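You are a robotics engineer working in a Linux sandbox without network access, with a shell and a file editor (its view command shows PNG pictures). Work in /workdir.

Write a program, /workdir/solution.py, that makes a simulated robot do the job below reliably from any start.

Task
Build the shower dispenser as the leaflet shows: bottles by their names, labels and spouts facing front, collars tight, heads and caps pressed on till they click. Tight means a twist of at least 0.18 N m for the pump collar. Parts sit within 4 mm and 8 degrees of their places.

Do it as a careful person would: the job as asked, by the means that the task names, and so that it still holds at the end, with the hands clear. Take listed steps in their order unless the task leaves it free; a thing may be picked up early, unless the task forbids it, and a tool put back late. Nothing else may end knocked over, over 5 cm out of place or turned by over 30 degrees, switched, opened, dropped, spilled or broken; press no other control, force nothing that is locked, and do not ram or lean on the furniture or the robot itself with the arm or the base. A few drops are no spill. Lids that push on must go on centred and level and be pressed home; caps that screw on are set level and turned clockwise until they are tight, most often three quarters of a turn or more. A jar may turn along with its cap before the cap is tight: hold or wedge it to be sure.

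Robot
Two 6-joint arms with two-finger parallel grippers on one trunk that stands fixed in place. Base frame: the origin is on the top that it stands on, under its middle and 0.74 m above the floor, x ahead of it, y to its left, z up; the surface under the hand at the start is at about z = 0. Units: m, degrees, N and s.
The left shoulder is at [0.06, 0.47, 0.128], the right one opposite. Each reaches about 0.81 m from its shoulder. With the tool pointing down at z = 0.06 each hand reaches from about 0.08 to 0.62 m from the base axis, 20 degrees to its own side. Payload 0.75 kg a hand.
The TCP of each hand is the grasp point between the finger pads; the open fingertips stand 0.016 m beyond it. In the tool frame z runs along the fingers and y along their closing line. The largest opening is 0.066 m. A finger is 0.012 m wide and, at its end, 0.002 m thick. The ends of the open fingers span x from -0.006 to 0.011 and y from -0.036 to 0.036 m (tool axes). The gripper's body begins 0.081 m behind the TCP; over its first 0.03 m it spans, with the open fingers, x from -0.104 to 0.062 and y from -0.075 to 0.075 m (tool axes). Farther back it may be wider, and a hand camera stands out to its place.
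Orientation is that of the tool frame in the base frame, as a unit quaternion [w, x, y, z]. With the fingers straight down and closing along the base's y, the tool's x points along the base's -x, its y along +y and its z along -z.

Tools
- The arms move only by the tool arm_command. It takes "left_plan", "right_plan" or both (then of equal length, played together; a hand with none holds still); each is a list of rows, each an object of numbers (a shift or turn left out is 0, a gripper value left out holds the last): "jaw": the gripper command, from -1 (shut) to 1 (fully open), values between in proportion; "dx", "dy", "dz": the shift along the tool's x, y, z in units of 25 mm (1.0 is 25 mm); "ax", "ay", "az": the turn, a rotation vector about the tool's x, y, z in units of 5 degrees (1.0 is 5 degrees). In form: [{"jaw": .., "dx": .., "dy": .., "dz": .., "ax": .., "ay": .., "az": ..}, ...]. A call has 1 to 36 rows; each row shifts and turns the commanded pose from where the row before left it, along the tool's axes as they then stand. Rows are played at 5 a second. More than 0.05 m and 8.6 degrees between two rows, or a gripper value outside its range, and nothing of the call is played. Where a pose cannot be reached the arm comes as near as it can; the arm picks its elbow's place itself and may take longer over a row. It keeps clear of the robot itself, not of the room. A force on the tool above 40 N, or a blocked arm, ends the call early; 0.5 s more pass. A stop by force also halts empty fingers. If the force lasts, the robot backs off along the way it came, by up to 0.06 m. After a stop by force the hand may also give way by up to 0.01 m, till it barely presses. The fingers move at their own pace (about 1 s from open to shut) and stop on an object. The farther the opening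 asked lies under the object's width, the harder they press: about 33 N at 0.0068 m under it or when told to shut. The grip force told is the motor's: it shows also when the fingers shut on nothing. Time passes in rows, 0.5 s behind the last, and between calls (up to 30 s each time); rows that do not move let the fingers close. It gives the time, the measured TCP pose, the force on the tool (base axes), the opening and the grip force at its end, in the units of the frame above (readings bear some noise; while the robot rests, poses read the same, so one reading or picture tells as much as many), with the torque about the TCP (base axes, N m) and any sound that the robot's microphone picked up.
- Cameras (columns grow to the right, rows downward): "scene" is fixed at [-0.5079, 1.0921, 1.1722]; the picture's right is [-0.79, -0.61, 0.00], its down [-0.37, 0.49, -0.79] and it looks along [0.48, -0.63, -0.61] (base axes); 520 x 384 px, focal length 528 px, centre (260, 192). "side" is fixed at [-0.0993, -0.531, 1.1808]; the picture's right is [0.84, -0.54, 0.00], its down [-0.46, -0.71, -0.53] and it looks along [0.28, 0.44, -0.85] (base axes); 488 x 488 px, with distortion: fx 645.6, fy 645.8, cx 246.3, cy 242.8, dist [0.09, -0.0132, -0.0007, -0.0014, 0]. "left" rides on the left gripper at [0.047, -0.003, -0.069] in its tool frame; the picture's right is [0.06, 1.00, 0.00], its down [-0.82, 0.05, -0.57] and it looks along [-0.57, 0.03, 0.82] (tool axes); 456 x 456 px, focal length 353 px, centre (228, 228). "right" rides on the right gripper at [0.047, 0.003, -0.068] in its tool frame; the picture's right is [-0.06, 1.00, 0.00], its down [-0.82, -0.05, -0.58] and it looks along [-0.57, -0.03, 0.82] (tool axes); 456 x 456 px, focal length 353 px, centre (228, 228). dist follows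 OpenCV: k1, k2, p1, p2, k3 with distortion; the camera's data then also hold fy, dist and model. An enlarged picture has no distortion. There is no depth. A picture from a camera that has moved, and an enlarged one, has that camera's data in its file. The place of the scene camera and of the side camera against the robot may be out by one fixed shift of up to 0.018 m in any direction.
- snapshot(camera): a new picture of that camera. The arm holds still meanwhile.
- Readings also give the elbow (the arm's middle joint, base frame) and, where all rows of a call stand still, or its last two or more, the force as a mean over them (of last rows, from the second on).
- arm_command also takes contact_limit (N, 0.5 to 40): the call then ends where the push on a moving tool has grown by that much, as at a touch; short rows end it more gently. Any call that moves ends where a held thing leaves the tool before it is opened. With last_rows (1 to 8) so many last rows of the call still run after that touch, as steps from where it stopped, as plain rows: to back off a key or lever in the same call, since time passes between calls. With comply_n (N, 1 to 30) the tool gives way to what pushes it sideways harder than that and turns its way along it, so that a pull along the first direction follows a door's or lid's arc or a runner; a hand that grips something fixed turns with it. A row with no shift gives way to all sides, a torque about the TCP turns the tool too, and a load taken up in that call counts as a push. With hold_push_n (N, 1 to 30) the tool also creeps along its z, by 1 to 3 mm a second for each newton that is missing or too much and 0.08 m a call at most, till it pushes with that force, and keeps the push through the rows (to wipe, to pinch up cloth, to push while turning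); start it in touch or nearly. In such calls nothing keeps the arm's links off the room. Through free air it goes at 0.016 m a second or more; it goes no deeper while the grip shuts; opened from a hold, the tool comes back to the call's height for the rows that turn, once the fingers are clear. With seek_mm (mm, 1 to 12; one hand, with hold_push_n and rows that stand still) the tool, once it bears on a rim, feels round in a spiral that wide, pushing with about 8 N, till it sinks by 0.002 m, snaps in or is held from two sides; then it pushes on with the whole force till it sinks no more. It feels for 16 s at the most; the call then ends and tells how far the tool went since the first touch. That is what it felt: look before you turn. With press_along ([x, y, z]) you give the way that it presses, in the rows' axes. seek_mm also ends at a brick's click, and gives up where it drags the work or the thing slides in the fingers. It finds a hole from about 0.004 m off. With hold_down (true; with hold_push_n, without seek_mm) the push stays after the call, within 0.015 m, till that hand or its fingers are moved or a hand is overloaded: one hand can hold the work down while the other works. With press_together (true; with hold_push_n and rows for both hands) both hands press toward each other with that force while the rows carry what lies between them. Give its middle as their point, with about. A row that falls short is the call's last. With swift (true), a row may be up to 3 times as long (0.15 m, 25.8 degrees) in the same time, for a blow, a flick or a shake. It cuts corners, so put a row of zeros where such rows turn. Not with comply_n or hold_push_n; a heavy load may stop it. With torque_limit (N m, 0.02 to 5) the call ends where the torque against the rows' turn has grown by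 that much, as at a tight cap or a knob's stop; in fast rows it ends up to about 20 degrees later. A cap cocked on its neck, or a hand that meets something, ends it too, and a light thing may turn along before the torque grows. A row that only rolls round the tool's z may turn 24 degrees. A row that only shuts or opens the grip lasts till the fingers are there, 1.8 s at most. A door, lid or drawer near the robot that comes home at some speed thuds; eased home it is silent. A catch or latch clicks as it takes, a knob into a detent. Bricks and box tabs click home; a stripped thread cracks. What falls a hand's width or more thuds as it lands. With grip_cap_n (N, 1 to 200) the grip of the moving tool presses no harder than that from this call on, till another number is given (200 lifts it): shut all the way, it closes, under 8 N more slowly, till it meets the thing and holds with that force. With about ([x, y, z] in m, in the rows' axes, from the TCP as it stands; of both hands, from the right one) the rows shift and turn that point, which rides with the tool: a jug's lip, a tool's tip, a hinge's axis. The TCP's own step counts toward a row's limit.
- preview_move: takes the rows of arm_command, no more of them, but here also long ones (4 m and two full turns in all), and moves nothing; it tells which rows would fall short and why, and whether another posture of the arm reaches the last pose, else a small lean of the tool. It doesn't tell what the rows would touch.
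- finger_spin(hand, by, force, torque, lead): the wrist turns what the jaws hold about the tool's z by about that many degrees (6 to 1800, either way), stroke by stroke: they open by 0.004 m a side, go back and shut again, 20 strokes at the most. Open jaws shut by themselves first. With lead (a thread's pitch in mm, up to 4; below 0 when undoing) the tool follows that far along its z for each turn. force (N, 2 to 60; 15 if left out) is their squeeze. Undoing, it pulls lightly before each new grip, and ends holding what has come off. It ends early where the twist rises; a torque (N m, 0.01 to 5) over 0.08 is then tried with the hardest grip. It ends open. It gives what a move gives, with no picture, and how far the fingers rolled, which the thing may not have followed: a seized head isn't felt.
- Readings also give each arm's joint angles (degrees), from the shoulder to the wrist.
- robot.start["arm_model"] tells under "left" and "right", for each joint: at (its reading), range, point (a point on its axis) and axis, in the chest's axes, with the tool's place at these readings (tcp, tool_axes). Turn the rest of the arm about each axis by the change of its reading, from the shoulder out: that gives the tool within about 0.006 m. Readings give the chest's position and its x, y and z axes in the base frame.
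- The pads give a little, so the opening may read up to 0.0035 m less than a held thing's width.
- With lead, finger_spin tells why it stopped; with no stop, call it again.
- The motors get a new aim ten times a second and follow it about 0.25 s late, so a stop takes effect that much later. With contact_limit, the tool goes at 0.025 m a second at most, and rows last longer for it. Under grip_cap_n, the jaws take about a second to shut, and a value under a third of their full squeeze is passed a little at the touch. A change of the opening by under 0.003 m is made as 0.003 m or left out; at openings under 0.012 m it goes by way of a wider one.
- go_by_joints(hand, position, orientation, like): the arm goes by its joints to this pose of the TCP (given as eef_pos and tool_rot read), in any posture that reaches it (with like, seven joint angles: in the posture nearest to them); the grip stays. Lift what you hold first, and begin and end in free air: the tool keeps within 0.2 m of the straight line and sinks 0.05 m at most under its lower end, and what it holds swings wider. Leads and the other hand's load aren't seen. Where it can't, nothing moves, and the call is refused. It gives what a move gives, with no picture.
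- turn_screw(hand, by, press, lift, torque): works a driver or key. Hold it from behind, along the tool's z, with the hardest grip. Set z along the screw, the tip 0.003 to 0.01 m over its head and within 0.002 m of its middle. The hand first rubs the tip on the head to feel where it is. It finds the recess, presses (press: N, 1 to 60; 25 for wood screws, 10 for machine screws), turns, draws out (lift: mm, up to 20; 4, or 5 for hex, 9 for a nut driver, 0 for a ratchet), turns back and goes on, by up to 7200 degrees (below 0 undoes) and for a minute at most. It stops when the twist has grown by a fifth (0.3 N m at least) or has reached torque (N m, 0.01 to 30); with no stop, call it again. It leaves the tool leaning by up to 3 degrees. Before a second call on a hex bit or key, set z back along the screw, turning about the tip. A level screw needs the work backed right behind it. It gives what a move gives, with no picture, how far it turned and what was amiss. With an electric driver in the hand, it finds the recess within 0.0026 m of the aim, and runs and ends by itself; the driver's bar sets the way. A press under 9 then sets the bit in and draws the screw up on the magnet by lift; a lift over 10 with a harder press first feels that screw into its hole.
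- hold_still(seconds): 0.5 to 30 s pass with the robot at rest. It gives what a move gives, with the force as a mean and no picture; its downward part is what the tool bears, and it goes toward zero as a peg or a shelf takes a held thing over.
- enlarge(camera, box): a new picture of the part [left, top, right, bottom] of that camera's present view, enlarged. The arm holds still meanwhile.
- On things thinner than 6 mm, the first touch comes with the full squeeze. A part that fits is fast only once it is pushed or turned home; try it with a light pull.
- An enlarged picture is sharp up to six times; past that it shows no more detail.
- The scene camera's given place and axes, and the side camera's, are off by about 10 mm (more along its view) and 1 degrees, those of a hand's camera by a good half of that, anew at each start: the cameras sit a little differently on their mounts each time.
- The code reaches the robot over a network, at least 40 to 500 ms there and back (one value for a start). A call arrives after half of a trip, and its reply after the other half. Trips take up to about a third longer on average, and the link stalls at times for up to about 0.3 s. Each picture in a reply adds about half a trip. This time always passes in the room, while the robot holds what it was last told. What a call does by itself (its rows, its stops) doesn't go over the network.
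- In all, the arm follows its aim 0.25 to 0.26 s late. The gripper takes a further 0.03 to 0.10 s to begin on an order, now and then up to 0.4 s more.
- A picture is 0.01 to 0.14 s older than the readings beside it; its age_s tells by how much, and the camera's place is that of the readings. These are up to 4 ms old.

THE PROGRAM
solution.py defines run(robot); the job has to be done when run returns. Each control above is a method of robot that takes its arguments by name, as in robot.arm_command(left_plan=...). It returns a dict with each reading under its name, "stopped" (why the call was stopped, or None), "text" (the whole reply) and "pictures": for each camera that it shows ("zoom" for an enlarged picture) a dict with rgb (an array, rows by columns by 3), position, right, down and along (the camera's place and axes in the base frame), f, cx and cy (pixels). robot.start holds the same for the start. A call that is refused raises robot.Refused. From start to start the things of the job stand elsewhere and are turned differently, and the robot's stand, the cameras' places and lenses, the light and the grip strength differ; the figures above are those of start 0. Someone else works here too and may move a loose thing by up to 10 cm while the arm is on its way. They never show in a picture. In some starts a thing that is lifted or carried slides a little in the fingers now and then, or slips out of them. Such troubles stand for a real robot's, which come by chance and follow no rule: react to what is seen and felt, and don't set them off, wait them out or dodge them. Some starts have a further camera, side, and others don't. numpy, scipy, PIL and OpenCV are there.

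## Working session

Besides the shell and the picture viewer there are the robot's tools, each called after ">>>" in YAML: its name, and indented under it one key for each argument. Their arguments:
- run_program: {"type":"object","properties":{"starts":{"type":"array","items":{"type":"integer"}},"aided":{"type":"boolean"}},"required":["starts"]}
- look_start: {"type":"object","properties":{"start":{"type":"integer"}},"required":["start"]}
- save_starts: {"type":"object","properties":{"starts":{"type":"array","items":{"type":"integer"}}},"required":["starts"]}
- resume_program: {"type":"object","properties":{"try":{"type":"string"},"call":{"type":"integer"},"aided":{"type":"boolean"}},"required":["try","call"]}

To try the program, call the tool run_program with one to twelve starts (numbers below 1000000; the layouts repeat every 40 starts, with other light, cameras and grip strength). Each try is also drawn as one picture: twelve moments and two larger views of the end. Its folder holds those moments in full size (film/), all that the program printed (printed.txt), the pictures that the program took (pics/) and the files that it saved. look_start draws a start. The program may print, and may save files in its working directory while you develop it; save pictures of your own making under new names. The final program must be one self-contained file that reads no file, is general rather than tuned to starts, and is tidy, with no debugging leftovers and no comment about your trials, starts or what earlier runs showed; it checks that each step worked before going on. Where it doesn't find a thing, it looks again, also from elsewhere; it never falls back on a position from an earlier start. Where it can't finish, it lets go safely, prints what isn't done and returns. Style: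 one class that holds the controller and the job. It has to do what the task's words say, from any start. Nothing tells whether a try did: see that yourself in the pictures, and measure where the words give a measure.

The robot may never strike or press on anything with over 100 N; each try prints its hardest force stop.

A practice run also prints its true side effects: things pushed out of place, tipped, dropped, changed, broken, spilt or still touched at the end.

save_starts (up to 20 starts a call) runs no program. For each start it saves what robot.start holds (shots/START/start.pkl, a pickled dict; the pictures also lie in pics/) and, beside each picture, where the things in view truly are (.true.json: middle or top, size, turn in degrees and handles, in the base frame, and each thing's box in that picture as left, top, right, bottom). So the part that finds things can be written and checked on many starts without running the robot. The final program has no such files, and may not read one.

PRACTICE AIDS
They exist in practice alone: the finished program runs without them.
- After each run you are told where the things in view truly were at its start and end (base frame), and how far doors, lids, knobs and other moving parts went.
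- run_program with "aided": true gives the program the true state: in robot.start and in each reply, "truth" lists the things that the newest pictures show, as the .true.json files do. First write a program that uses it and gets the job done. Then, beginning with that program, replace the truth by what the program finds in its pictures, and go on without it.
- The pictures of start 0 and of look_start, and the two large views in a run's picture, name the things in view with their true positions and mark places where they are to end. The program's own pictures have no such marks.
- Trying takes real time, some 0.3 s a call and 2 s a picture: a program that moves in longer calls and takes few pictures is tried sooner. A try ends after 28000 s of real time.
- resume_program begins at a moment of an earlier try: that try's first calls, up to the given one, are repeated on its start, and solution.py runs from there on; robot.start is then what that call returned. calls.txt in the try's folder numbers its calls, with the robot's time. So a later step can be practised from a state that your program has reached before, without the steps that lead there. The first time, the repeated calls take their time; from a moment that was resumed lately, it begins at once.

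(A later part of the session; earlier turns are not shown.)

```bash
cd /workdir && sed -n 1620,2046p solution.py
```

```text
        return not part.lost and apart(part.pose, before) < 0.008

    def take(self, part, hold, lift=True):
        """Grip a part and lift it. Tells whether it was still where the hold was planned for."""
        arm, kind, grip = hold.arm, part.kind, hold.grip
        clear = kind.form.bounds[1, 2] - kind.tip
        self.set_jaw(arm, OPEN)
        self.travel(arm, motor_angles(arm, part.pose @ grip @ at(z=-max(0.05, clear + 0.015))))
        for slack, back in ((0.004, min(clear, 0.03) + 0.006), (0.0015, 0.006)):
            if not self.still_there(self.look(arm), part, slack):
                return False
            if back < 0.01:
                self.set_jaw(arm, kind.width + JAW_ROOM)
            self.glide(arm, part.pose @ grip @ at(z=-back))
        near = norm((self.tool(arm) - part.pose @ grip)[:3, 3]) < 0.012
        if not (near and self.settle(arm, part.pose @ grip, 0.0008)):
            raise RuntimeError(f"the fingers met something over the {kind.name}")
        self.set_jaw(arm, kind.width - 0.01)
        view = self.look(arm)
        if not -0.004 < arm.opening - kind.width < 0.002 or (
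                not part.vouched and abs(overhang(view, kind, part.pose, self.obstacles(part))) > 0.009):
            part.lost = True
            raise RuntimeError(f"the fingers did not close on the middle of the {kind.name}")
        missed = untwist(inverse(self.tool(arm)) @ part.pose @ grip) * [1, 0, 1, 0, 1, 0]
        gripped = refit(view, kind.form, self.tool(arm) @ twist(missed) @ inverse(grip),
                        (0.001, 0.001, 0.0005, 0.3, 0.3, 0.4 * kind.play), self.obstacles(part))
        part.in_hand = inverse(self.tool(arm)) @ gripped.pose
        part.rack, part.vouched, arm.held = None, False, part
        for height in (0.008, kind.entry + 0.018) if lift else ():
            self.glide(arm, at(z=height) @ part.pose @ grip)
        return True

    def lower(self, arm, goal, top, bottom):
        """Lower the tool toward a pose in small steps; tells how high over it the tool came to rest."""
        aim = height = before = top
        while aim > bottom - 0.004 and height > bottom + 0.0003:
            aim -= 0.003 if aim - bottom < 0.035 else 0.006
            self.glide(arm, at(z=aim) @ goal, learn=0.3 * (before - height > 0.002))
            before, height = height, self.tool(arm)[2, 3] - goal[2, 3]
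            if height - aim > 0.0045 and before - height < 0.0012:
                break
        return height

    def let_go(self, arm, width):
        arm.held = None
        self.follow(arm, [arm.q], learn=0)
        self.set_jaw(arm, width + 0.01)
        self.glide(arm, self.tool(arm) @ at(z=-0.055))
        self.set_jaw(arm, OPEN)

    def put_down(self, arm, pose):
        """Stand the held part on the table, or hang a pump back in its rack."""
        part, hangs = arm.held, pose[2, 3] > 0.005

        def goal():
            return pose @ inverse(part.in_hand if hangs else eased(part.in_hand))

        top = 0.008 + FLANGE * hangs
        self.travel(arm, motor_angles(arm, at(z=top + 0.025) @ goal()))
        self.check_grip(arm, self.look(arm))
        self.glide(arm, at(z=top + 0.004) @ goal())
        if not self.settle(arm, at(z=top) @ goal(), 0.001) or self.lower(arm, goal(), top, 0) > 0.007:
            self.fixtures.append((part.kind.form, pose))
            raise RuntimeError(f"something is in the way of the {part.kind.name}")
        part.pose, part.rack = pose, part.home if hangs else None
        self.let_go(arm, part.kind.width)

    def aim(self, arm, seat, base):
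        """The tool's pose that has the held part in its seat, from a fresh look at both."""
        part, view = arm.held, self.look(arm)
        self.check_grip(arm, view)
        if part.kind.clicks:
            mouth = detail(self.assembly(), seat[:3, 3] + [0, 0, part.kind.entry], 0.032)
            found = refit(view, mouth, base, (0.001, 0.001, 0.0003, 0, 0, 0), self.beside_base(arm))
            if found.quality > 0.5 and found.count > 12:
                base = found.pose
        return base @ seat @ inverse(part.in_hand)

    def hover(self, arm, seat):
        """Carry the held part over a seat and sight the base. Tells the base's pose and the seat,
        turned anew if the part has swung in the fingers till the hand has no room there."""
        part, kind, searched = arm.held, arm.held.kind, False
        for _ in range(4):
            self.travel(arm, motor_angles(arm, at(z=kind.lift) @ self.base @ seat @ inverse(part.in_hand)))
            view = self.look(arm)
            self.check_grip(arm, view)
            if not self.has_room(arm, self.base @ seat @ inverse(part.in_hand)):
                turns = [turn(2, yaw) for yaw in sorted(wrap(np.arange(0, 360, kind.period)), key=abs)]
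                seat = inverse(self.base) @ self.landing(arm, self.base @ seat @ turns, part.in_hand)
            elif (base := self.track_base(arm, view)) is not None:
                return base, seat
            elif searched:
                return self.base, seat
            else:
                self.find_base(arm)
                searched = True
        raise RuntimeError(f"the {kind.name} does not stay put in the fingers")

    def wiggle(self, arm, goal, bottom):
        """Rub the held part round on what holds it up, till it sinks; tells how high the tool ends."""
        height = self.tool(arm)[2, 3] - goal[2, 3]
        pressing = at(z=height - 0.005) @ goal
        for step, radius in enumerate(np.linspace(0.001, 0.002, 8)):
            if height > bottom + 0.002:
                self.glide(arm, at(*turn(2, 100 * step)[:2, 0] * radius) @ pressing, learn=0)
                height = self.tool(arm)[2, 3] - goal[2, 3]
        return height

    def has_yielded(self, arm):
        """Whether the held part is seen to have been pushed up or round in the fingers."""
        part, tool = arm.held, self.tool(arm)
        found = in_fingers(self.look(arm), part.kind, tool, part.in_hand, self.obstacles())
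        shift, swing = departure(part.kind, tool @ part.in_hand, found.pose)
        return found.quality > 0.65 and (shift > 0.005 or swing > 10)

    def insert(self, arm, seat):
        """Bring the held part down into a seat, as far as it goes without force."""
        part, kind = arm.held, arm.held.kind
        slack = 0.007 if kind is SOAP_PUMP else 0.003  # a pump settles by itself once let go
        for nudge in NUDGES:
            base, seat = self.hover(arm, seat)
            goal = base @ seat @ inverse(part.in_hand)
            self.glide(arm, at(z=kind.lift) @ goal)
            for sign in (0, 1, -1):
                self.glide(arm, at(z=kind.entry + 0.014) @ goal)
                goal = nudged(self.aim(arm, seat, base), kind, sign * nudge)
                if not self.has_room(arm, goal):
                    break
                self.glide(arm, at(z=kind.entry + 0.009) @ goal)
                if self.settle(arm, at(z=kind.entry + 0.005) @ goal):
                    height = self.lower(arm, goal, kind.entry + 0.005, kind.rest)
                    if kind.clicks:
                        height = self.wiggle(arm, goal, kind.rest)
                    if height < kind.rest + slack and not self.has_yielded(arm):
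                        return
        raise RuntimeError(f"the {kind.name} does not go into its seat")

    def study(self, part):
        """Fit a small part from several sides, and tell whether it stands upright on its seat."""
        arm = self.nearer_arm(part.pose)
        views = self.look_from(arm, [gaze(arm, part.pose[:3, 3], roll, 0, 0.17, 0.24) for roll in (-70, 0, 70)])
        found = perched(views, part.kind, part.pose, self.obstacles(part))
        shift, lean = departure(part.kind, part.pose, found.pose)
        part.pose, part.lost = found.pose, found.quality < 0.5
        return not part.lost and shift < 0.006 and lean < 8

    def sits(self, arm, part):
        """Whether a part is seen where it was put; if not, its pose is corrected or it counts as lost."""
        view, kind, socket = self.look(arm), part.kind, inverse(self.base) @ part.pose
        base = self.sight_dispenser(arm, view)
        part.pose = (self.base if base is None else base) @ socket
        others = self.obstacles(part)
        found = refit(view, kind.form, part.pose, (0.002, 0.002, 0.002, 2, 2, kind.play), others)
        off = untwist(inverse(part.pose @ at(z=kind.tip)) @ found.pose @ at(z=kind.tip))
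        off[2] -= np.clip(off[2], -kind.rest, 0)
        beside = [item for item in others if item[0] is not BASE]
        part.lost = found.quality < 0.3 or abs(overhang(view, kind, found.pose, beside)) > 0.009
        amiss = part.lost or norm(off[:3]) > 0.0045 or norm(np.degrees(off[3:]) / [7, 7, max(kind.play, 6)]) > 1
        if kind.rest and (amiss or not plainly_at(found, part.pose)):
            return self.study(part)
        if amiss:
            part.pose = found.pose
        return not amiss

    def bring(self, part, seat):
        """Take a part to its seat, by way of other places if need be."""
        kind = part.kind
        for _ in range(6):
            if part.lost:
                self.search(part)
            goal = self.base @ seat
            hold, turned, place = self.plan(part, goal)
            arm, socket = hold.arm, inverse(self.base) @ place
            if not self.take(part, hold):
                continue
            if place is not goal and kind is not SOAP_PUMP:
                self.put_down(arm, place @ turned)
                continue
            since = len(self.sounds)
            self.insert(arm, socket @ turned)
            part.pose = self.base @ socket @ at(z=kind.rest)
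            self.let_go(arm, kind.width)
            part.done = kind.clicks and self.clicked(since)
            if not self.sits(arm, part) and not part.done:
                raise RuntimeError(f"the {kind.name} does not sit in its place")
            if place is goal:
                part.seat, part.proud, part.lost = seat, 0 if part.done else kind.rest, False
                return self.move_base(self.base)
        raise RuntimeError(f"the {kind.name} could not be taken")

    def set_aside(self, part):
        """Move a part that the hands could not get at once the dispenser stands beside it."""
        def handy(pose, limit):
            ways = holds(self.arms, part.kind, pose, part.kind.lift, others)
            return self.best_pair(ways, ways, limit)[1] is not None

        for _ in range(6):
            if part.lost:
                self.search(part)
            others = self.obstacles(part) + [(kind.form, self.base @ seat)
                                             for kind in STEPS for seat in kind.seats]
            if handy(part.pose, 8):
                return
            spots = free_spots(self.arms, part.kind, others)
            hold, turned, place = self.plan(part, next((spot for spot in spots if handy(spot, 2)), spots[0]))
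            if self.take(part, hold):
                self.put_down(hold.arm, place @ turned)

    # -- fastening

    def revisit(self, arm, part, viewpoint):
        """Find a seated part from the posture that viewpoint gives for its pose."""
        kind = part.kind
        self.set_jaw(arm, OPEN)
        for studied in (False, True):
            self.travel(arm, viewpoint(arm, part))
            view = self.look(arm)
            self.sight_dispenser(arm, view)
            others = self.obstacles(part)
            found = refit(view, kind.form, part.pose, (0.002, 0.002, 0.002, 1.5, 1.5, kind.play), others)
            if studied or plainly_at(found, part.pose) and contrast(view, kind, found.pose, others) > 0.3:
                break
            self.find_base(arm)
            if not self.study(part):
                part.seat, part.done = None, False
                raise RuntimeError(f"the {kind.name} is no longer on its seat")
        part.pose = found.pose

    def push(self, arm, touch, travel, since):
        """Push straight down from a pose, harder and harder, till something has clicked and sits flat."""
        drift = np.zeros(2)
        for force in range(3, 58, 3):
            q = bearing_down(arm, motor_angles(arm, at(*-drift) @ touch), force)
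            went = self.follow(arm, [q], 0.03, learn=0, may_stop=True)
            off = (self.tool(arm) - touch)[:3, 3]
            if self.clicked(since) and force >= 24 or not went or off[2] < -travel - 0.005:
                break
            drift = (drift + 0.7 * off[:2]).clip(-0.006, 0.006)

    def press(self, part):
        """Press a cap or a head home with the tips of the shut fingers."""
        arm, kind, since = self.nearer_arm(part.pose), part.kind, len(self.sounds)
        self.revisit(arm, part, over_top)
        touch = poke(arm, apply(part.pose, (0, 0, kind.form.bounds[1, 2])))
        self.set_jaw(arm, 0, 10)
        self.glide(arm, at(z=0.011) @ touch)
        self.settle(arm, at(z=0.005) @ touch)
        self.lower(arm, touch, 0.005, 0.001)
        self.push(arm, touch, kind.rest, since)
        self.follow(arm, [arm.q], learn=0)
        self.glide(arm, at(z=0.03) @ touch)
        self.set_jaw(arm, OPEN)
        if not self.clicked(since):
            raise RuntimeError(f"the {kind.name} did not click")

    def align(self, part):
        """Turn a head that is home till its spout points to the front."""
        for _ in range(4):
            self.revisit(self.nearer_arm(part.pose), part, over_top)
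            askew = bearing((inverse(self.base) @ part.pose)[:, 0])
            if abs(askew) < 5:
                return
            hold = self.plan(part, part.pose)[0]
            if self.take(part, hold, lift=False):
                askew = bearing((inverse(self.base) @ part.pose)[:, 0])
                swing = part.pose @ turn(2, -askew) @ inverse(part.pose)
                self.glide(hold.arm, swing @ self.tool(hold.arm), learn=0)
                self.let_go(hold.arm, part.kind.width)
        raise RuntimeError("the spout does not turn to the front")

    def spin(self, arm, degrees, step):
        """Turn the wrist clockwise, following the thread; tells the twist at the end."""
        count = max(1, round(degrees / step))
        for _ in range(count):
            arm.command = backward(forward(arm.command) @ at(z=THREAD_PITCH * step / 360, yaw=step))
        rows = [{"az": step / 5, "dz": THREAD_PITCH * step / 360 / 0.025}] * count
        self.send(arm, rows, may_stop=True, **({"torque_limit": 0.07} if step > 1 else {}))
        return -self.tool(arm)[:3, 2] @ self.reading[arm.name + "_ft_torque"]

    def stroke(self, arm):
        """Turn the gripped collar as far as the wrist goes; tells whether it became tight.

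        Against a twist the wrist goes in small steps. The fewer of the noisy readings show that
        twist, the higher they have to be."""
        gripped, running, felt, wary = arm.opening, [min(self.spin(arm, 2, 1), 0.1)], [], 0
        while arm.q[5] < 130 + 20 * bool(wary) and arm.opening > gripped - 0.0015 and len(felt) < 12:
            now = self.spin(arm, 2, 1) if wary else self.spin(arm, min(135 - arm.q[5], 48), 3)
            excess = now - max(np.median(running), 0.04)
            felt = felt + [excess] if wary else []
            if any(np.mean(felt[-count:]) > TIGHT + 0.15 / count for count in range(2, len(felt) + 1)):
                return True
            wary = 5 if self.reading["stopped"] or excess > 0.08 else max(wary - 1, 0)
            running += [] if wary else [now]
        return False

    def tighten(self, part):
        """Screw a collar down, stroke by stroke, with the hand upright on its axis."""
        arm, width = self.nearer_arm(part.pose), part.kind.width
        self.revisit(arm, part, on_axis)
        self.set_jaw(arm, width + 0.009)
        for _ in range(10):
            self.follow(arm, [on_axis(arm, part, 0.02)], ending=SHIVER + REST)
            found = refit(self.look(arm), COLLAR, part.pose, (0.0015, 0.0015, 0.0015, 1, 1, 0),
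                          self.obstacles(part))
            if found.quality < 0.5 or apart(found.pose, part.pose) > 0.003:
                raise RuntimeError("the collar has moved")
            part.pose = at(*apply(found.pose, (0, 0, 0.016)) - [0, 0, 0.016])
            if not self.settle(arm, tool_pose(arm, on_axis(arm, part, 0.001)), 0.0008):
                raise RuntimeError("the fingers met something over the collar")
            self.set_jaw(arm, 0)
            if abs(arm.opening - width) > 0.004:
                raise RuntimeError("the fingers did not close on the collar")
            self.follow(arm, [bearing_down(arm, arm.q, 3)], 0.03, learn=0)
            tight = self.stroke(arm)
            part.pose = at(z=-THREAD_PITCH * (arm.q[5] - WOUND_BACK) / 360) @ part.pose
            part.proud = part.pose[2, 3] - part.seat[2, 3]
            self.follow(arm, [arm.q], learn=0)
            self.set_jaw(arm, width + 0.009)
            self.glide(arm, self.tool(arm) @ at(z=-0.045 if tight else -0.02))
            if tight and part.proud > 0.0035:
                raise RuntimeError("the collar jams before it is down")
            if tight:
                return
        raise RuntimeError("the collar does not get tight")

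    # -- the job

    def resting_place(self, arm):
        """Where an arm can leave what it holds: in its rack if that is clear, or else on the table."""
        part = arm.held
        turns = [turn(2, yaw) for yaw in range(0, 360, part.kind.period)]
        if part.home and room_around(PUMP, part.home.pose @ part.hole, self.fixtures) > 0:
            with contextlib.suppress(RuntimeError):
                return self.landing(arm, part.home.pose @ part.hole @ turns, part.in_hand)
        spots = free_spots([arm], part.kind, self.obstacles())
        return self.landing(arm, (spot @ turned for spot in spots for turned in turns), eased(part.in_hand))

    def free_hands(self):
        """After a mishap: back off, and stand down what is held."""
        for arm in self.arms:
            part = arm.held
            if arm.parked and not part:
                continue
            if not part:
                self.set_jaw(arm, arm.opening + 0.008)
            height = self.tool(arm)[2, 3] + 0.04 + (part.kind.entry if part else 0)
            self.follow(arm, raised(arm, arm.q, min(height, 0.28)), 0.06, learn=0, may_stop=True)
            start_afresh(arm)
            if part:
                self.check_grip(arm, self.look(arm))
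                self.put_down(arm, self.resting_place(arm))

    def attempt(self, step, *arguments):
        for tries in range(5):
            try:
                if tries or any(arm.held for arm in self.arms):
                    self.free_hands()
                return step(*arguments)
            except (RuntimeError, self.robot.Refused) as trouble:
                if tries == 4:
                    raise RuntimeError(trouble) from trouble
                print("Trying again:", trouble)

    def fix(self, part, seat):
        if part.seat is None:
            self.bring(part, seat)
        if part.kind is PUMP_COLLAR:
            self.tighten(part)
        elif part.kind.clicks and not part.done:
            self.press(part)
        part.done, part.proud = True, 0
        self.move_base(self.base)
        if part.kind is PUMP_HEAD:
            self.align(part)

    def install(self, kind, seat):
        loose = [part for part in self.parts if part.kind is kind and part.seat is None]
        part = min(loose, key=lambda part: np.inf if part.lost else apart(part.pose, self.base @ seat))
        self.attempt(self.fix, part, seat)

    def check_labels(self):
        """Look at the bottles from the front, and turn any that shows no label there."""
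        arm, target = self.nearer_arm(self.base), apply(self.base, (-0.023, 0, 0.06))
        roll = wrap(bearing(self.base[:, 0]) - bearing(target - arm.shoulder))
        views = self.look_from(arm, [gaze(arm, target, roll, 0, 0.25, 0.2, 24)])
        for part in self.seated():
            if part.kind.form is BOTTLE and views:
                if label_marks(views, part.pose, self.obstacles(part))[0] < -0.25:
                    self.read_label(part, views)
                if part.pose[:3, 0] @ self.base[:3, 0] < 0.7:
                    part.seat, part.done = None, False

    def steps_left(self):
        return [(kind, seat) for kind in STEPS for seat in kind.seats
                if not any(part.seat is seat and part.done for part in self.parts)]

    def assemble(self, kinds):
        for kind, seat in self.steps_left():
            if kind in kinds:
                self.install(kind, seat)

    def build(self):
        self.attempt(self.take_stock, self.attempt(self.prepare))
        for part in self.parts:
            if part.kind in (LOCK_CAP, PUMP_COLLAR, PUMP_HEAD) and not part.lost:
                with contextlib.suppress(RuntimeError):  # it is only a precaution
                    self.attempt(self.set_aside, part)
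        self.assemble([DRIP_GRID, *BOTTLES])
        self.attempt(self.check_labels)
        self.assemble(STEPS)

    def withdraw(self):
        for arm in self.arms:
            self.park(arm)

    def work(self):
        for phase in (self.build, lambda: self.attempt(self.withdraw)):
            try:
                phase()
            except Exception as trouble:
                print("Giving up:", trouble)
        left = [kind.name for kind, _ in self.steps_left()]
        print("Not fitted: " + ", ".join(left) if left else "The dispenser is built.")


def run(robot):
    Builder(robot).work()
```

```bash
cd /workdir && grep -n "#" solution.py | cut -c1-170; echo; grep -nE "open\(|np\.load|pickle|imwrite|imread|truth|sys\.|os\.|TODO|debug|start [0-9]|run [0-9]" solution.py; echo; grep -n "print(" solution.py; cat dev/pv.py
```

```text
13:# ---------------------------------------------------------------- geometry
79:# -------------------------------------------------------------- kinematics
85:# What an arm's readings leave out: joint offsets, sag of shoulder, elbow and wrist, the shift
86:# of its stand, the shift and turn of its camera, the slant of its stand and the skew of its elbow.
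180:# ------------------------------------------------------------------ shapes
181:# A shape has solids (boxes and rods), which hide and obstruct, and edges to look for in
182:# pictures: rows of a point, its tangent and a sign. With sign 1 the side left of the
183:# tangent (the inside of a loop seen from above) is the brighter, with -1 the darker.
283:# The base's frame lies on the table under the middle pocket, x to the back, y to the left.
297:# Corners of a finger (tool x, outward from its pad, tool z): at its tip and at its root.
317:# Parts stand upright in their frames, turned as they are to end: labels and spouts toward -x.
426:# ------------------------------------------------------------------ vision
660:# --------------------------------------------------------------- searching
827:        if kind is SOAP_PUMP and swing < 13:  # it hangs plumb, and so small a swing hardly shows
921:# ------------------------------------------------------------------ motion
924:JITTER = np.array([0.06, 0.05, 0.08, 0.2, 0.2, 0.2])  # degrees of change that do not count as a move
925:# The robot stops solving for its joints once it is near; a shiver of the wrist makes it finish.
928:STIFFNESS = np.array([0.72, 4.0, 8.0, 1.0, 1.7, 0.3])  # N m per degree, for each joint
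1009:# ---------------------------------------------------------------- planning
1011:# Balls (x, y, z, radius in the tool's frame) that amply cover the hand's rail, cameras and wrist.
1015:SPARE = 0.007  # by so much the balls are larger than they need be
1016:PADS = np.array([0.0033, 0, 0.0113])  # where the fingers hold a part, in the tool's frame
1018:WOUND_BACK = -155  # the wrist's angle at the start of a stroke
1179:# --------------------------------------------------------------------- job
1181:THREAD_PITCH, TIGHT = 0.003, 0.19  # m per turn; N m over the twist of free running
1182:NUDGES = np.array([(0.0015, 0), (0, 0.0015), (0.003, 0)])  # along the tool's x and y, to find a seat
1196:    # -- moving
1306:    # -- looking
1547:    # -- handling
1590:                hold.cost += 6 * (hold.lean < -10)  # the camera would see only its top
1605:            for pose in find(self.scan(), kind, self.obstacles()):  # something else was taken for it
1738:        slack = 0.007 if kind is SOAP_PUMP else 0.003  # a pump settles by itself once let go
1828:    # -- fastening
1945:    # -- the job
2025:                with contextlib.suppress(RuntimeError):  # it is only a precaution


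1981:                print("Trying again:", trouble)
2040:                print("Giving up:", trouble)
2042:        print("Not fitted: " + ", ".join(left) if left else "The dispenser is built.")
"""pv.py RUN_S cols n ... : raw pictures by number"""
from rig import *
ims=[]
for n in sys.argv[3:]:
    im=cv2.resize(cv2.imread(glob.glob(rundir(sys.argv[1])+'/pics/%03d_*.png'%int(n))[0]),(420,420)); cv2.putText(im,n,(4,14),0,.5,(0,0,255),1); ims.append(im)
sheet(ims,int(sys.argv[2]))
```

>>> run_program:
  starts: [160,161,162,163,164,165,166,167,168,169]

```text
start 160: the program ran to its end; ended at 1961 s after 1175 calls; force stops 0; side effects: none; picture: runs/061_start160/film.png
truly, at the start (base frame, m): lock bar middle [0.311, 0.341, 0.004], turned -95.0 degrees; drip grid middle [0.186, 0.314, 0.007], turned -82.0 degrees; shampoo dispenser bottle middle [0.391, 0.299, 0.056], turned 84.0 degrees; soap pump middle [0.478, -0.16, 0.074], turned -100.0 degrees; conditioner dispenser bottle middle [0.422, 0.369, 0.056], turned 12.0 degrees; soap pump middle [0.469, -0.21, 0.074], turned -100.0 degrees; shower gel dispenser bottle middle [0.393, 0.166, 0.056], turned -171.0 degrees; soap pump middle [0.46, -0.259, 0.074], turned -100.0 degrees; pump collar middle [0.313, -0.155, 0.008], turned -59.0 degrees; pump head middle [0.244, -0.125, 0.009], turned -80.0 degrees; pump collar middle [0.376, -0.187, 0.008], turned -70.0 degrees; pump head middle [0.107, -0.215, 0.009], turned -121.0 degrees; pump collar middle [0.336, -0.307, 0.008], turned -54.0 degrees; pump head middle [0.203, -0.206, 0.009], turned -59.0 degrees; lock cap middle [0.147, 0.095, 0.008], turned -50.0 degrees; lock cap middle [0.157, -0.034, 0.008], turned -61.0 degrees
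truly, at the end (base frame, m): lock bar middle [0.3, 0.051, 0.115], turned 90.0 degrees; drip grid middle [0.244, 0.05, 0.029], turned -90.0 degrees; shampoo dispenser bottle middle [0.3, 0.122, 0.078], turned -92.0 degrees; soap pump middle [0.3, 0.122, 0.1], turned -45.0 degrees; conditioner dispenser bottle middle [0.3, 0.05, 0.078], turned -93.0 degrees; soap pump middle [0.3, 0.05, 0.1], turned -76.0 degrees; shower gel dispenser bottle middle [0.3, -0.022, 0.078], turned -92.0 degrees; soap pump middle [0.3, -0.021, 0.1], turned -48.0 degrees; pump collar middle [0.3, 0.122, 0.131], turned -141.0 degrees; pump head middle [0.285, 0.122, 0.162], turned -91.0 degrees; pump collar middle [0.3, 0.05, 0.131], turned -32.0 degrees; pump head middle [0.285, -0.021, 0.162], turned -90.0 degrees; pump collar middle [0.3, -0.022, 0.131], turned 12.0 degrees; pump head middle [0.285, 0.051, 0.162], turned -90.0 degrees; lock cap middle [0.3, 0.163, 0.127], turned 10.0 degrees; lock cap middle [0.3, -0.063, 0.127], turned -92.0 degrees
The dispenser is built.

start 161: the program ran to its end; ended at 2144 s after 1185 calls; force stops 0; side effects: none; picture: runs/061_start161/film.png
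truly, at the start (base frame, m): lock bar middle [0.198, 0.236, 0.004], turned -102.0 degrees; drip grid middle [0.051, 0.223, 0.007], turned -77.0 degrees; shampoo dispenser bottle middle [0.304, 0.199, 0.056], turned 89.0 degrees; soap pump middle [0.38, -0.314, 0.074], turned -87.0 degrees; conditioner dispenser bottle middle [0.401, 0.252, 0.056], turned -5.0 degrees; soap pump middle [0.383, -0.364, 0.074], turned -87.0 degrees; shower gel dispenser bottle middle [0.321, 0.123, 0.056], turned -110.0 degrees; soap pump middle [0.385, -0.414, 0.074], turned -87.0 degrees; pump collar middle [0.257, -0.312, 0.008], turned -71.0 degrees; pump head middle [0.095, -0.275, 0.009], turned -112.0 degrees; pump collar middle [0.296, -0.376, 0.008], turned -103.0 degrees; pump head middle [0.171, -0.286, 0.009], turned -85.0 degrees; pump collar middle [0.247, -0.46, 0.008], turned -118.0 degrees; pump head middle [0.189, -0.365, 0.009], turned 144.0 degrees; lock cap middle [0.11, -0.068, 0.008], turned -63.0 degrees; lock cap middle [0.07, -0.157, 0.008], turned -33.0 degrees
truly, at the end (base frame, m): lock bar middle [0.25, -0.1, 0.115], turned 90.0 degrees; drip grid middle [0.193, -0.1, 0.029], turned -90.0 degrees; shampoo dispenser bottle middle [0.25, -0.029, 0.078], turned -90.0 degrees; soap pump middle [0.25, -0.029, 0.1], turned -62.0 degrees; conditioner dispenser bottle middle [0.251, -0.1, 0.078], turned -89.0 degrees; soap pump middle [0.25, -0.1, 0.1], turned -32.0 degrees; shower gel dispenser bottle middle [0.25, -0.172, 0.078], turned -91.0 degrees; soap pump middle [0.249, -0.172, 0.1], turned -25.0 degrees; pump collar middle [0.25, -0.029, 0.131], turned 58.0 degrees; pump head middle [0.235, -0.1, 0.162], turned -90.0 degrees; pump collar middle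 [0.251, -0.1, 0.131], turned 11.0 degrees; pump head middle [0.235, -0.029, 0.162], turned -90.0 degrees; pump collar middle [0.25, -0.172, 0.131], turned -35.0 degrees; pump head middle [0.235, -0.172, 0.162], turned -90.0 degrees; lock cap middle [0.25, 0.013, 0.127], turned -41.0 degrees; lock cap middle [0.25, -0.213, 0.127], turned -80.0 degrees
The dispenser is built.

start 162: the program ran to its end; ended at 2316 s after 1228 calls; force stops 0; side effects: none; picture: runs/061_start162/film.png
truly, at the start (base frame, m): lock bar middle [0.475, 0.168, 0.004], turned -96.0 degrees; drip grid middle [0.231, 0.383, 0.007], turned -138.0 degrees; shampoo dispenser bottle middle [0.41, 0.371, 0.056], turned -85.0 degrees; soap pump middle [0.439, -0.088, 0.074], turned -78.0 degrees; conditioner dispenser bottle middle [0.444, 0.456, 0.056], turned -1.0 degrees; soap pump middle [0.449, -0.137, 0.074], turned -78.0 degrees; shower gel dispenser bottle middle [0.25, 0.248, 0.056], turned -118.0 degrees; soap pump middle [0.459, -0.186, 0.074], turned -78.0 degrees; pump collar middle [0.288, -0.129, 0.008], turned 75.0 degrees; pump head middle [0.159, -0.051, 0.009], turned -125.0 degrees; pump collar middle [0.357, -0.186, 0.008], turned -16.0 degrees; pump head middle [0.165, -0.178, 0.009], turned -110.0 degrees; pump collar middle [0.388, -0.265, 0.008], turned -92.0 degrees; pump head middle [0.302, -0.317, 0.009], turned -107.0 degrees; lock cap middle [0.087, 0.078, 0.008], turned 103.0 degrees; lock cap middle [0.155, 0.066, 0.008], turned 11.0 degrees
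truly, at the end (base frame, m): lock bar middle [0.301, 0.051, 0.115], turned 90.0 degrees; drip grid middle [0.245, 0.05, 0.029], turned 90.0 degrees; shampoo dispenser bottle middle [0.3, 0.122, 0.078], turned -92.0 degrees; soap pump middle [0.3, 0.122, 0.1], turned -84.0 degrees; conditioner dispenser bottle middle [0.3, 0.05, 0.078], turned -92.0 degrees; soap pump middle [0.3, 0.051, 0.1], turned -65.0 degrees; shower gel dispenser bottle middle [0.3, -0.022, 0.078], turned -92.0 degrees; pump collar middle [0.3, 0.122, 0.131], turned -9.0 degrees; pump head middle [0.285, 0.123, 0.162], turned -90.0 degrees; pump collar middle [0.3, 0.05, 0.131], turned 81.0 degrees; pump head middle [0.285, 0.051, 0.162], turned -90.0 degrees; pump collar middle [0.3, -0.022, 0.131], turned -41.0 degrees; pump head middle [0.286, -0.022, 0.162], turned -90.0 degrees; lock cap middle [0.3, -0.063, 0.127], turned -107.0 degrees; lock cap middle [0.3, 0.163, 0.127], turned -81.0 degrees; pump stand middle [0.448, -0.137, 0.054], turned -78.0 degrees
Trying again: the lock bar slipped out of the fingers
The dispenser is built.

start 163: the program ran to its end; ended at 2515 s after 1223 calls; force stops 0; side effects: none; picture: runs/061_start163/film.png
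truly, at the start (base frame, m): lock bar middle [0.185, 0.219, 0.004], turned -8.0 degrees; drip grid middle [0.487, 0.148, 0.007], turned -109.0 degrees; shampoo dispenser bottle middle [0.362, 0.223, 0.056], turned 77.0 degrees; soap pump middle [0.477, -0.136, 0.074], turned -89.0 degrees; conditioner dispenser bottle middle [0.295, 0.356, 0.056], turned -41.0 degrees; soap pump middle [0.477, -0.186, 0.074], turned -89.0 degrees; shower gel dispenser bottle middle [0.395, 0.131, 0.056], turned -55.0 degrees; soap pump middle [0.478, -0.236, 0.074], turned -89.0 degrees; pump collar middle [0.38, -0.192, 0.008], turned -105.0 degrees; pump head middle [0.105, -0.091, 0.009], turned -97.0 degrees; pump collar middle [0.296, -0.244, 0.008], turned -96.0 degrees; pump head middle [0.183, -0.194, 0.009], turned -46.0 degrees; pump collar middle [0.374, -0.342, 0.008], turned -121.0 degrees; pump head middle [0.296, -0.353, 0.009], turned -87.0 degrees; lock cap middle [0.189, 0.055, 0.008], turned 82.0 degrees; lock cap middle [0.245, -0.172, 0.008], turned 82.0 degrees
truly, at the end (base frame, m): lock bar middle [0.3, 0.0, 0.115], turned -90.0 degrees; drip grid middle [0.245, 0.0, 0.029], turned 90.0 degrees; shampoo dispenser bottle middle [0.301, 0.071, 0.078], turned -90.0 degrees; soap pump middle [0.301, 0.071, 0.1], turned -61.0 degrees; conditioner dispenser bottle middle [0.3, 0.0, 0.078], turned -91.0 degrees; soap pump middle [0.3, 0.001, 0.1], turned -80.0 degrees; shower gel dispenser bottle middle [0.3, -0.072, 0.078], turned -91.0 degrees; soap pump middle [0.3, -0.072, 0.1], turned -66.0 degrees; pump collar middle [0.301, 0.071, 0.131], turned -95.0 degrees; pump head middle [0.286, 0.071, 0.162], turned -90.0 degrees; pump collar middle [0.3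, 0.0, 0.131], turned -89.0 degrees; pump head middle [0.285, 0.001, 0.162], turned -91.0 degrees; pump collar middle [0.3, -0.072, 0.131], turned 11.0 degrees; pump head middle [0.285, -0.072, 0.162], turned -90.0 degrees; lock cap middle [0.3, 0.113, 0.127], turned -99.0 degrees; lock cap middle [0.3, -0.113, 0.127], turned -140.0 degrees
The dispenser is built.

start 164: the program ran to its end; ended at 2236 s after 1305 calls; force stops 0; side effects: none; picture: runs/061_start164/film.png
truly, at the start (base frame, m): lock bar middle [0.261, 0.38, 0.004], turned -92.0 degrees; drip grid middle [0.005, 0.242, 0.007], turned -161.0 degrees; shampoo dispenser bottle middle [0.347, 0.355, 0.056], turned -101.0 degrees; soap pump middle [0.421, -0.157, 0.074], turned -117.0 degrees; conditioner dispenser bottle middle [0.349, 0.451, 0.056], turned -115.0 degrees; soap pump middle [0.398, -0.202, 0.074], turned -117.0 degrees; shower gel dispenser bottle middle [0.349, 0.17, 0.056], turned -32.0 degrees; soap pump middle [0.375, -0.246, 0.074], turned -117.0 degrees; pump collar middle [0.334, -0.062, 0.008], turned -26.0 degrees; pump head middle [0.091, 0.034, 0.009], turned 28.0 degrees; pump collar middle [0.265, -0.152, 0.008], turned -108.0 degrees; pump head middle [0.186, -0.147, 0.009], turned -148.0 degrees; pump collar middle [0.275, -0.228, 0.008], turned -83.0 degrees; pump head middle [0.058, -0.143, 0.009], turned -63.0 degrees; lock cap middle [0.087, 0.116, 0.008], turned -57.0 degrees; lock cap middle [0.139, -0.078, 0.008], turned 60.0 degrees
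truly, at the end (base frame, m): lock bar middle [0.25, 0.1, 0.115], turned -90.0 degrees; drip grid middle [0.194, 0.1, 0.029], turned -90.0 degrees; shampoo dispenser bottle middle [0.25, 0.172, 0.078], turned -93.0 degrees; conditioner dispenser bottle middle [0.25, 0.1, 0.078], turned -92.0 degrees; soap pump middle [0.251, 0.1, 0.1], turned -97.0 degrees; shower gel dispenser bottle middle [0.251, 0.028, 0.078], turned -90.0 degrees; soap pump middle [0.25, 0.028, 0.1], turned -73.0 degrees; pump collar middle [0.25, 0.172, 0.131], turned -68.0 degrees; pump head middle [0.235, 0.171, 0.162], turned -90.0 degrees; pump collar middle [0.25, 0.1, 0.131], turned 155.0 degrees; pump head middle [0.236, 0.1, 0.162], turned -91.0 degrees; pump collar middle [0.251, 0.028, 0.131], turned -40.0 degrees; pump head middle [0.235, 0.028, 0.162], turned -90.0 degrees; lock cap middle [0.25, 0.213, 0.127], turned -26.0 degrees; lock cap middle [0.25, -0.013, 0.127], turned -31.0 degrees; pump stand middle [0.398, -0.202, 0.054], turned -117.0 degrees
The dispenser is built.

start 165: the program ran to its end; ended at 2506 s after 1209 calls; force stops 0; side effects: none; picture: runs/061_start165/film.png
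truly, at the start (base frame, m): lock bar middle [0.21, 0.441, 0.004], turned -74.0 degrees; drip grid middle [0.134, 0.238, 0.007], turned -166.0 degrees; shampoo dispenser bottle middle [0.548, 0.259, 0.056], turned 73.0 degrees; soap pump middle [0.413, -0.1, 0.074], turned -60.0 degrees; conditioner dispenser bottle middle [0.411, 0.336, 0.056], turned -178.0 degrees; soap pump middle [0.438, -0.144, 0.074], turned -60.0 degrees; shower gel dispenser bottle middle [0.435, 0.19, 0.056], turned -162.0 degrees; soap pump middle [0.462, -0.187, 0.074], turned -60.0 degrees; pump collar middle [0.285, -0.119, 0.008], turned -81.0 degrees; pump head middle [0.179, -0.093, 0.009], turned -67.0 degrees; pump collar middle [0.321, -0.229, 0.008], turned -107.0 degrees; pump head middle [0.18, -0.172, 0.009], turned -60.0 degrees; pump collar middle [0.302, -0.294, 0.008], turned -80.0 degrees; pump head middle [0.15, -0.27, 0.009], turned -97.0 degrees; lock cap middle [0.129, 0.159, 0.008], turned 23.0 degrees; lock cap middle [0.176, 0.043, 0.008], turned 150.0 degrees
truly, at the end (base frame, m): lock bar middle [0.3, 0.05, 0.115], turned 90.0 degrees; drip grid middle [0.244, 0.049, 0.029], turned 90.0 degrees; shampoo dispenser bottle middle [0.301, 0.122, 0.078], turned -91.0 degrees; soap pump middle [0.3, 0.122, 0.1], turned -73.0 degrees; conditioner dispenser bottle middle [0.301, 0.051, 0.078], turned -90.0 degrees; soap pump middle [0.3, 0.051, 0.1], turned -46.0 degrees; shower gel dispenser bottle middle [0.3, -0.022, 0.078], turned -92.0 degrees; soap pump middle [0.3, -0.022, 0.1], turned -43.0 degrees; pump collar middle [0.301, 0.122, 0.131], turned -133.0 degrees; pump head middle [0.285, 0.122, 0.162], turned -90.0 degrees; pump collar middle [0.301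, 0.051, 0.131], turned 98.0 degrees; pump head middle [0.286, 0.051, 0.162], turned -90.0 degrees; pump collar middle [0.3, -0.022, 0.131], turned 94.0 degrees; pump head middle [0.285, -0.022, 0.162], turned -90.0 degrees; lock cap middle [0.3, -0.063, 0.127], turned -12.0 degrees; lock cap middle [0.3, 0.163, 0.127], turned -45.0 degrees
The dispenser is built.

start 166: the program ran to its end; ended at 1226 s after 721 calls; force stops 0; side effects: none; picture: runs/061_start166/film.png
truly, at the start (base frame, m): lock bar middle [0.393, 0.443, 0.004], turned 1.0 degrees; drip grid middle [0.153, 0.288, 0.007], turned -25.0 degrees; shampoo dispenser bottle middle [0.334, 0.151, 0.056], turned 90.0 degrees; soap pump middle [0.411, -0.326, 0.074], turned -92.0 degrees; conditioner dispenser bottle middle [0.338, 0.275, 0.056], turned -73.0 degrees; soap pump middle [0.409, -0.375, 0.074], turned -92.0 degrees; shower gel dispenser bottle middle [0.387, 0.041, 0.056], turned -2.0 degrees; soap pump middle [0.408, -0.425, 0.074], turned -92.0 degrees; pump collar middle [0.392, -0.137, 0.008], turned -100.0 degrees; pump head middle [0.187, -0.239, 0.009], turned 117.0 degrees; pump collar middle [0.295, -0.324, 0.008], turned -103.0 degrees; pump head middle [0.173, -0.342, 0.009], turned -83.0 degrees; pump collar middle [0.287, -0.414, 0.008], turned 100.0 degrees; pump head middle [0.098, -0.347, 0.009], turned -50.0 degrees; lock cap middle [0.18, -0.082, 0.008], turned -128.0 degrees; lock cap middle [0.134, -0.182, 0.008], turned 30.0 degrees
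truly, at the end (base frame, m): lock bar middle [0.31, -0.04, 0.138], turned -90.0 degrees; drip grid middle [0.244, -0.051, 0.029], turned -90.0 degrees; shampoo dispenser bottle middle [0.301, 0.021, 0.078], turned -89.0 degrees; soap pump middle [0.411, -0.326, 0.074], turned -92.0 degrees; conditioner dispenser bottle middle [0.3, -0.051, 0.078], turned -90.0 degrees; soap pump middle [0.409, -0.375, 0.074], turned -92.0 degrees; shower gel dispenser bottle middle [0.3, -0.122, 0.078], turned -90.0 degrees; soap pump middle [0.408, -0.425, 0.074], turned -92.0 degrees; pump collar middle [0.392, -0.137, 0.008], turned -100.0 degrees; pump head middle [0.187, -0.239, 0.009], turned 117.0 degrees; pump collar middle [0.295, -0.324, 0.008], turned -103.0 degrees; pump head middle [0.173, -0.342, 0.009], turned -83.0 degrees; pump collar middle [0.287, -0.414, 0.008], turned 100.0 degrees; pump head middle [0.098, -0.347, 0.009], turned -50.0 degrees; lock cap middle [0.18, -0.082, 0.008], turned -128.0 degrees; lock cap middle [0.134, -0.182, 0.008], turned 30.0 degrees
Trying again: the lock bar slipped out of the fingers
Trying again: the lock bar is not to be seen
Trying again: the lock bar is not to be seen
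Trying again: the lock bar is not to be seen
Giving up: the lock bar is not to be seen
Not fitted: lock bar, lock cap, lock cap, pump, pump, pump, pump collar, pump collar, pump collar, pump head, pump head, pump head

start 167: the program ran to its end; ended at 2207 s after 1303 calls; force stops 0; side effects: none; picture: runs/061_start167/film.png
truly, at the start (base frame, m): lock bar middle [0.194, 0.254, 0.004], turned -62.0 degrees; drip grid middle [0.11, 0.084, 0.007], turned 4.0 degrees; shampoo dispenser bottle middle [0.484, 0.205, 0.056], turned -107.0 degrees; soap pump middle [0.416, -0.199, 0.074], turned -59.0 degrees; conditioner dispenser bottle middle [0.377, 0.426, 0.056], turned -139.0 degrees; soap pump middle [0.442, -0.242, 0.074], turned -59.0 degrees; shower gel dispenser bottle middle [0.467, -0.038, 0.056], turned 56.0 degrees; soap pump middle [0.468, -0.285, 0.074], turned -59.0 degrees; pump collar middle [0.297, -0.224, 0.008], turned -108.0 degrees; pump head middle [0.143, -0.2, 0.009], turned 125.0 degrees; pump collar middle [0.299, -0.284, 0.008], turned -91.0 degrees; pump head middle [0.216, -0.226, 0.009], turned -84.0 degrees; pump collar middle [0.318, -0.394, 0.008], turned -82.0 degrees; pump head middle [0.097, -0.339, 0.009], turned -95.0 degrees; lock cap middle [0.097, -0.014, 0.008], turned 131.0 degrees; lock cap middle [0.184, -0.081, 0.008], turned 33.0 degrees
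truly, at the end (base frame, m): lock bar middle [0.299, -0.051, 0.115], turned 90.0 degrees; drip grid middle [0.244, -0.049, 0.029], turned -90.0 degrees; shampoo dispenser bottle middle [0.3, 0.022, 0.078], turned -92.0 degrees; soap pump middle [0.299, 0.022, 0.1], turned -12.0 degrees; conditioner dispenser bottle middle [0.299, -0.051, 0.078], turned -90.0 degrees; soap pump middle [0.3, -0.05, 0.1], turned -31.0 degrees; shower gel dispenser bottle middle [0.3, -0.122, 0.078], turned -92.0 degrees; soap pump middle [0.3, -0.122, 0.1], turned -40.0 degrees; pump collar middle [0.3, 0.022, 0.131], turned -101.0 degrees; pump head middle [0.285, -0.05, 0.162], turned -91.0 degrees; pump collar middle [0.299, -0.051, 0.131], turned -128.0 degrees; pump head middle [0.285, 0.022, 0.162], turned -90.0 degrees; pump collar middle [0.3, -0.122, 0.131], turned -88.0 degrees; pump head middle [0.285, -0.122, 0.162], turned -90.0 degrees; lock cap middle [0.3, -0.163, 0.127], turned 176.0 degrees; lock cap middle [0.3, 0.063, 0.129], turned 138.0 degrees
The dispenser is built.

start 168: the program ran to its end; ended at 2286 s after 1208 calls; force stops 0; side effects: none; picture: runs/061_start168/film.png
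truly, at the start (base frame, m): lock bar middle [0.27, 0.337, 0.004], turned 98.0 degrees; drip grid middle [0.089, 0.202, 0.007], turned -104.0 degrees; shampoo dispenser bottle middle [0.439, 0.315, 0.056], turned -54.0 degrees; soap pump middle [0.467, -0.193, 0.074], turned -87.0 degrees; conditioner dispenser bottle middle [0.454, 0.449, 0.056], turned -144.0 degrees; soap pump middle [0.47, -0.243, 0.074], turned -87.0 degrees; shower gel dispenser bottle middle [0.431, 0.211, 0.056], turned -99.0 degrees; soap pump middle [0.472, -0.293, 0.074], turned -87.0 degrees; pump collar middle [0.345, -0.114, 0.008], turned -97.0 degrees; pump head middle [0.144, -0.117, 0.009], turned 41.0 degrees; pump collar middle [0.37, -0.219, 0.008], turned -78.0 degrees; pump head middle [0.309, -0.233, 0.009], turned -92.0 degrees; pump collar middle [0.351, -0.317, 0.008], turned -89.0 degrees; pump head middle [0.194, -0.344, 0.009], turned -142.0 degrees; lock cap middle [0.175, -0.029, 0.008], turned -76.0 degrees; lock cap middle [0.139, 0.04, 0.008], turned -84.0 degrees
truly, at the end (base frame, m): lock bar middle [0.301, 0.051, 0.115], turned -90.0 degrees; drip grid middle [0.245, 0.049, 0.029], turned -90.0 degrees; shampoo dispenser bottle middle [0.3, 0.122, 0.078], turned -89.0 degrees; soap pump middle [0.3, 0.122, 0.1], turned 34.0 degrees; conditioner dispenser bottle middle [0.3, 0.05, 0.078], turned -92.0 degrees; soap pump middle [0.3, 0.05, 0.1], turned -57.0 degrees; shower gel dispenser bottle middle [0.3, -0.022, 0.078], turned -92.0 degrees; soap pump middle [0.3, -0.022, 0.1], turned -48.0 degrees; pump collar middle [0.3, 0.122, 0.131], turned -110.0 degrees; pump head middle [0.285, 0.122, 0.162], turned -90.0 degrees; pump collar middle [0.3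, 0.05, 0.131], turned -25.0 degrees; pump head middle [0.286, 0.05, 0.162], turned -90.0 degrees; pump collar middle [0.3, -0.022, 0.131], turned -111.0 degrees; pump head middle [0.286, -0.022, 0.162], turned -90.0 degrees; lock cap middle [0.3, -0.063, 0.127], turned -61.0 degrees; lock cap middle [0.3, 0.163, 0.127], turned 71.0 degrees
The dispenser is built.

start 169: the program ran to its end; ended at 2231 s after 1169 calls; force stops 0; side effects: none; picture: runs/061_start169/film.png
truly, at the start (base frame, m): lock bar middle [0.464, 0.321, 0.004], turned -95.0 degrees; drip grid middle [0.244, 0.269, 0.007], turned 49.0 degrees; shampoo dispenser bottle middle [0.365, 0.311, 0.056], turned 21.0 degrees; soap pump middle [0.42, -0.273, 0.074], turned -97.0 degrees; conditioner dispenser bottle middle [0.378, 0.474, 0.056], turned -52.0 degrees; soap pump middle [0.414, -0.323, 0.074], turned -97.0 degrees; shower gel dispenser bottle middle [0.455, 0.11, 0.056], turned -81.0 degrees; soap pump middle [0.408, -0.372, 0.074], turned -97.0 degrees; pump collar middle [0.168, -0.09, 0.008], turned -134.0 degrees; pump head middle [0.142, -0.164, 0.009], turned 120.0 degrees; pump collar middle [0.297, -0.17, 0.008], turned -53.0 degrees; pump head middle [0.214, -0.227, 0.009], turned -85.0 degrees; pump collar middle [0.297, -0.294, 0.008], turned -85.0 degrees; pump head middle [0.302, -0.228, 0.009], turned -96.0 degrees; lock cap middle [0.153, -0.003, 0.008], turned -28.0 degrees; lock cap middle [0.192, -0.041, 0.008], turned -97.0 degrees
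truly, at the end (base frame, m): lock bar middle [0.3, 0.0, 0.115], turned 90.0 degrees; drip grid middle [0.244, 0.0, 0.029], turned -90.0 degrees; shampoo dispenser bottle middle [0.3, 0.072, 0.078], turned -88.0 degrees; soap pump middle [0.299, 0.073, 0.1], turned -69.0 degrees; conditioner dispenser bottle middle [0.3, 0.0, 0.078], turned -92.0 degrees; shower gel dispenser bottle middle [0.3, -0.072, 0.078], turned -92.0 degrees; soap pump middle [0.3, -0.072, 0.1], turned 72.0 degrees; pump collar middle [0.3, 0.072, 0.131], turned -153.0 degrees; pump head middle [0.285, 0.073, 0.162], turned -91.0 degrees; pump collar middle [0.3, 0.0, 0.131], turned -65.0 degrees; pump head middle [0.285, -0.072, 0.162], turned -90.0 degrees; pump collar middle [0.3, -0.072, 0.131], turned -51.0 degrees; pump head middle [0.285, 0.0, 0.162], turned -90.0 degrees; lock cap middle [0.3, 0.113, 0.127], turned 15.0 degrees; lock cap middle [0.3, -0.113, 0.127], turned 170.0 degrees; pump stand middle [0.413, -0.322, 0.054], turned -97.0 degrees
The dispenser is built.
```

```bash
cd /workdir && ls runs/061_start166/pics | wc -l && ls runs/061_start166/pics | awk '{printf "%s ", $0}' | sed 's/.png//g; s/_left/L/g; s/_right/R/g' | tr ' ' '\n' | grep -v json | tr '\n' ' '; echo; grep -n snapshot runs/061_start166/calls.txt | awk -F: '{print NR": "$2}' | sed -n 55,100p
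```

```text
368
000L 000R 000_scene 000_side 009L 012L 014L 016L 019L 021L 024L 026L 029L 031L 034L 036L 039L 041L 043L 049R 052R 054R 056R 059R 061R 064R 066R 069R 071R 074R 076R 079R 081R 083R 102L 105L 111L 117L 121L 124L 138L 143L 155L 157L 169L 176L 197R 199R 207R 213R 216R 219R 235R 240R 250L 252L 260L 266L 269L 272L 285L 299L 315L 318L 321L 335L 346L 360L 363L 366L 381L 386L 392L 394L 402L 408L 411L 414L 426L 439L 444L 450R 459L 461L 465L 467L 469L 475L 477L 482L 487L 491L 494L 504L 519L 533L 543R 546R 548R 558L 561L 563L 565L 568L 570L 572L 574L 576L 578L 580L 582L 584L 590R 592R 595R 597R 599R 601R 603R 605R 607R 616L 618L 620L 623L 625L 627L 629L 631L 633L 635L 637L 639L 645R 647R 649R 651R 654R 656R 658R 660R 662R 670L 673L 675L 678L 680L 682L 684L 686L 688L 690L 692L 694L 700R 702R 704R 706R 708R 710R 712R 714R 716R 725L 727L 729L 732L 734L 736L 738L 740L 742L 744L 746L 748L 754R 756R 758R 760R 762R 764R 767R 769R 771R 
55: 237 392.4 s snapshot
56: 240 398.7 s snapshot
57: 252 417.6 s snapshot
58: 265 438.4 s snapshot
59: 280 461.1 s snapshot
60: 283 465.1 s snapshot
61: 286 471.8 s snapshot
62: 299 492.6 s snapshot
63: 309 509.1 s snapshot
64: 322 528.3 s snapshot
65: 325 532.2 s snapshot
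66: 328 538.6 s snapshot
67: 342 560.9 s snapshot
68: 347 567.9 s snapshot
69: 353 577.3 s snapshot
70: 355 580.1 s snapshot
71: 362 590.0 s snapshot
72: 368 603.5 s snapshot
73: 371 607.5 s snapshot
74: 374 613.9 s snapshot
75: 385 631.1 s snapshot
76: 397 650.0 s snapshot
77: 402 657.1 s snapshot
78: 408 667.0 s snapshot
79: 417 676.2 s snapshot
80: 419 679.2 s snapshot
81: 422 685.0 s snapshot
82: 424 688.6 s snapshot
83: 426 692.1 s snapshot
84: 432 698.5 s snapshot
85: 434 701.4 s snapshot
86: 439 707.6 s snapshot
87: 444 719.4 s snapshot
88: 447 723.2 s snapshot
89: 450 729.1 s snapshot
90: 460 744.2 s snapshot
91: 474 766.4 s snapshot
92: 488 786.9 s snapshot
93: 498 802.0 s snapshot
94: 500 805.5 s snapshot
95: 502 809.0 s snapshot
96: 511 848.9 s snapshot
97: 514 853.7 s snapshot
98: 516 857.2 s snapshot
99: 518 860.8 s snapshot
100: 521 866.1 s snapshot
```

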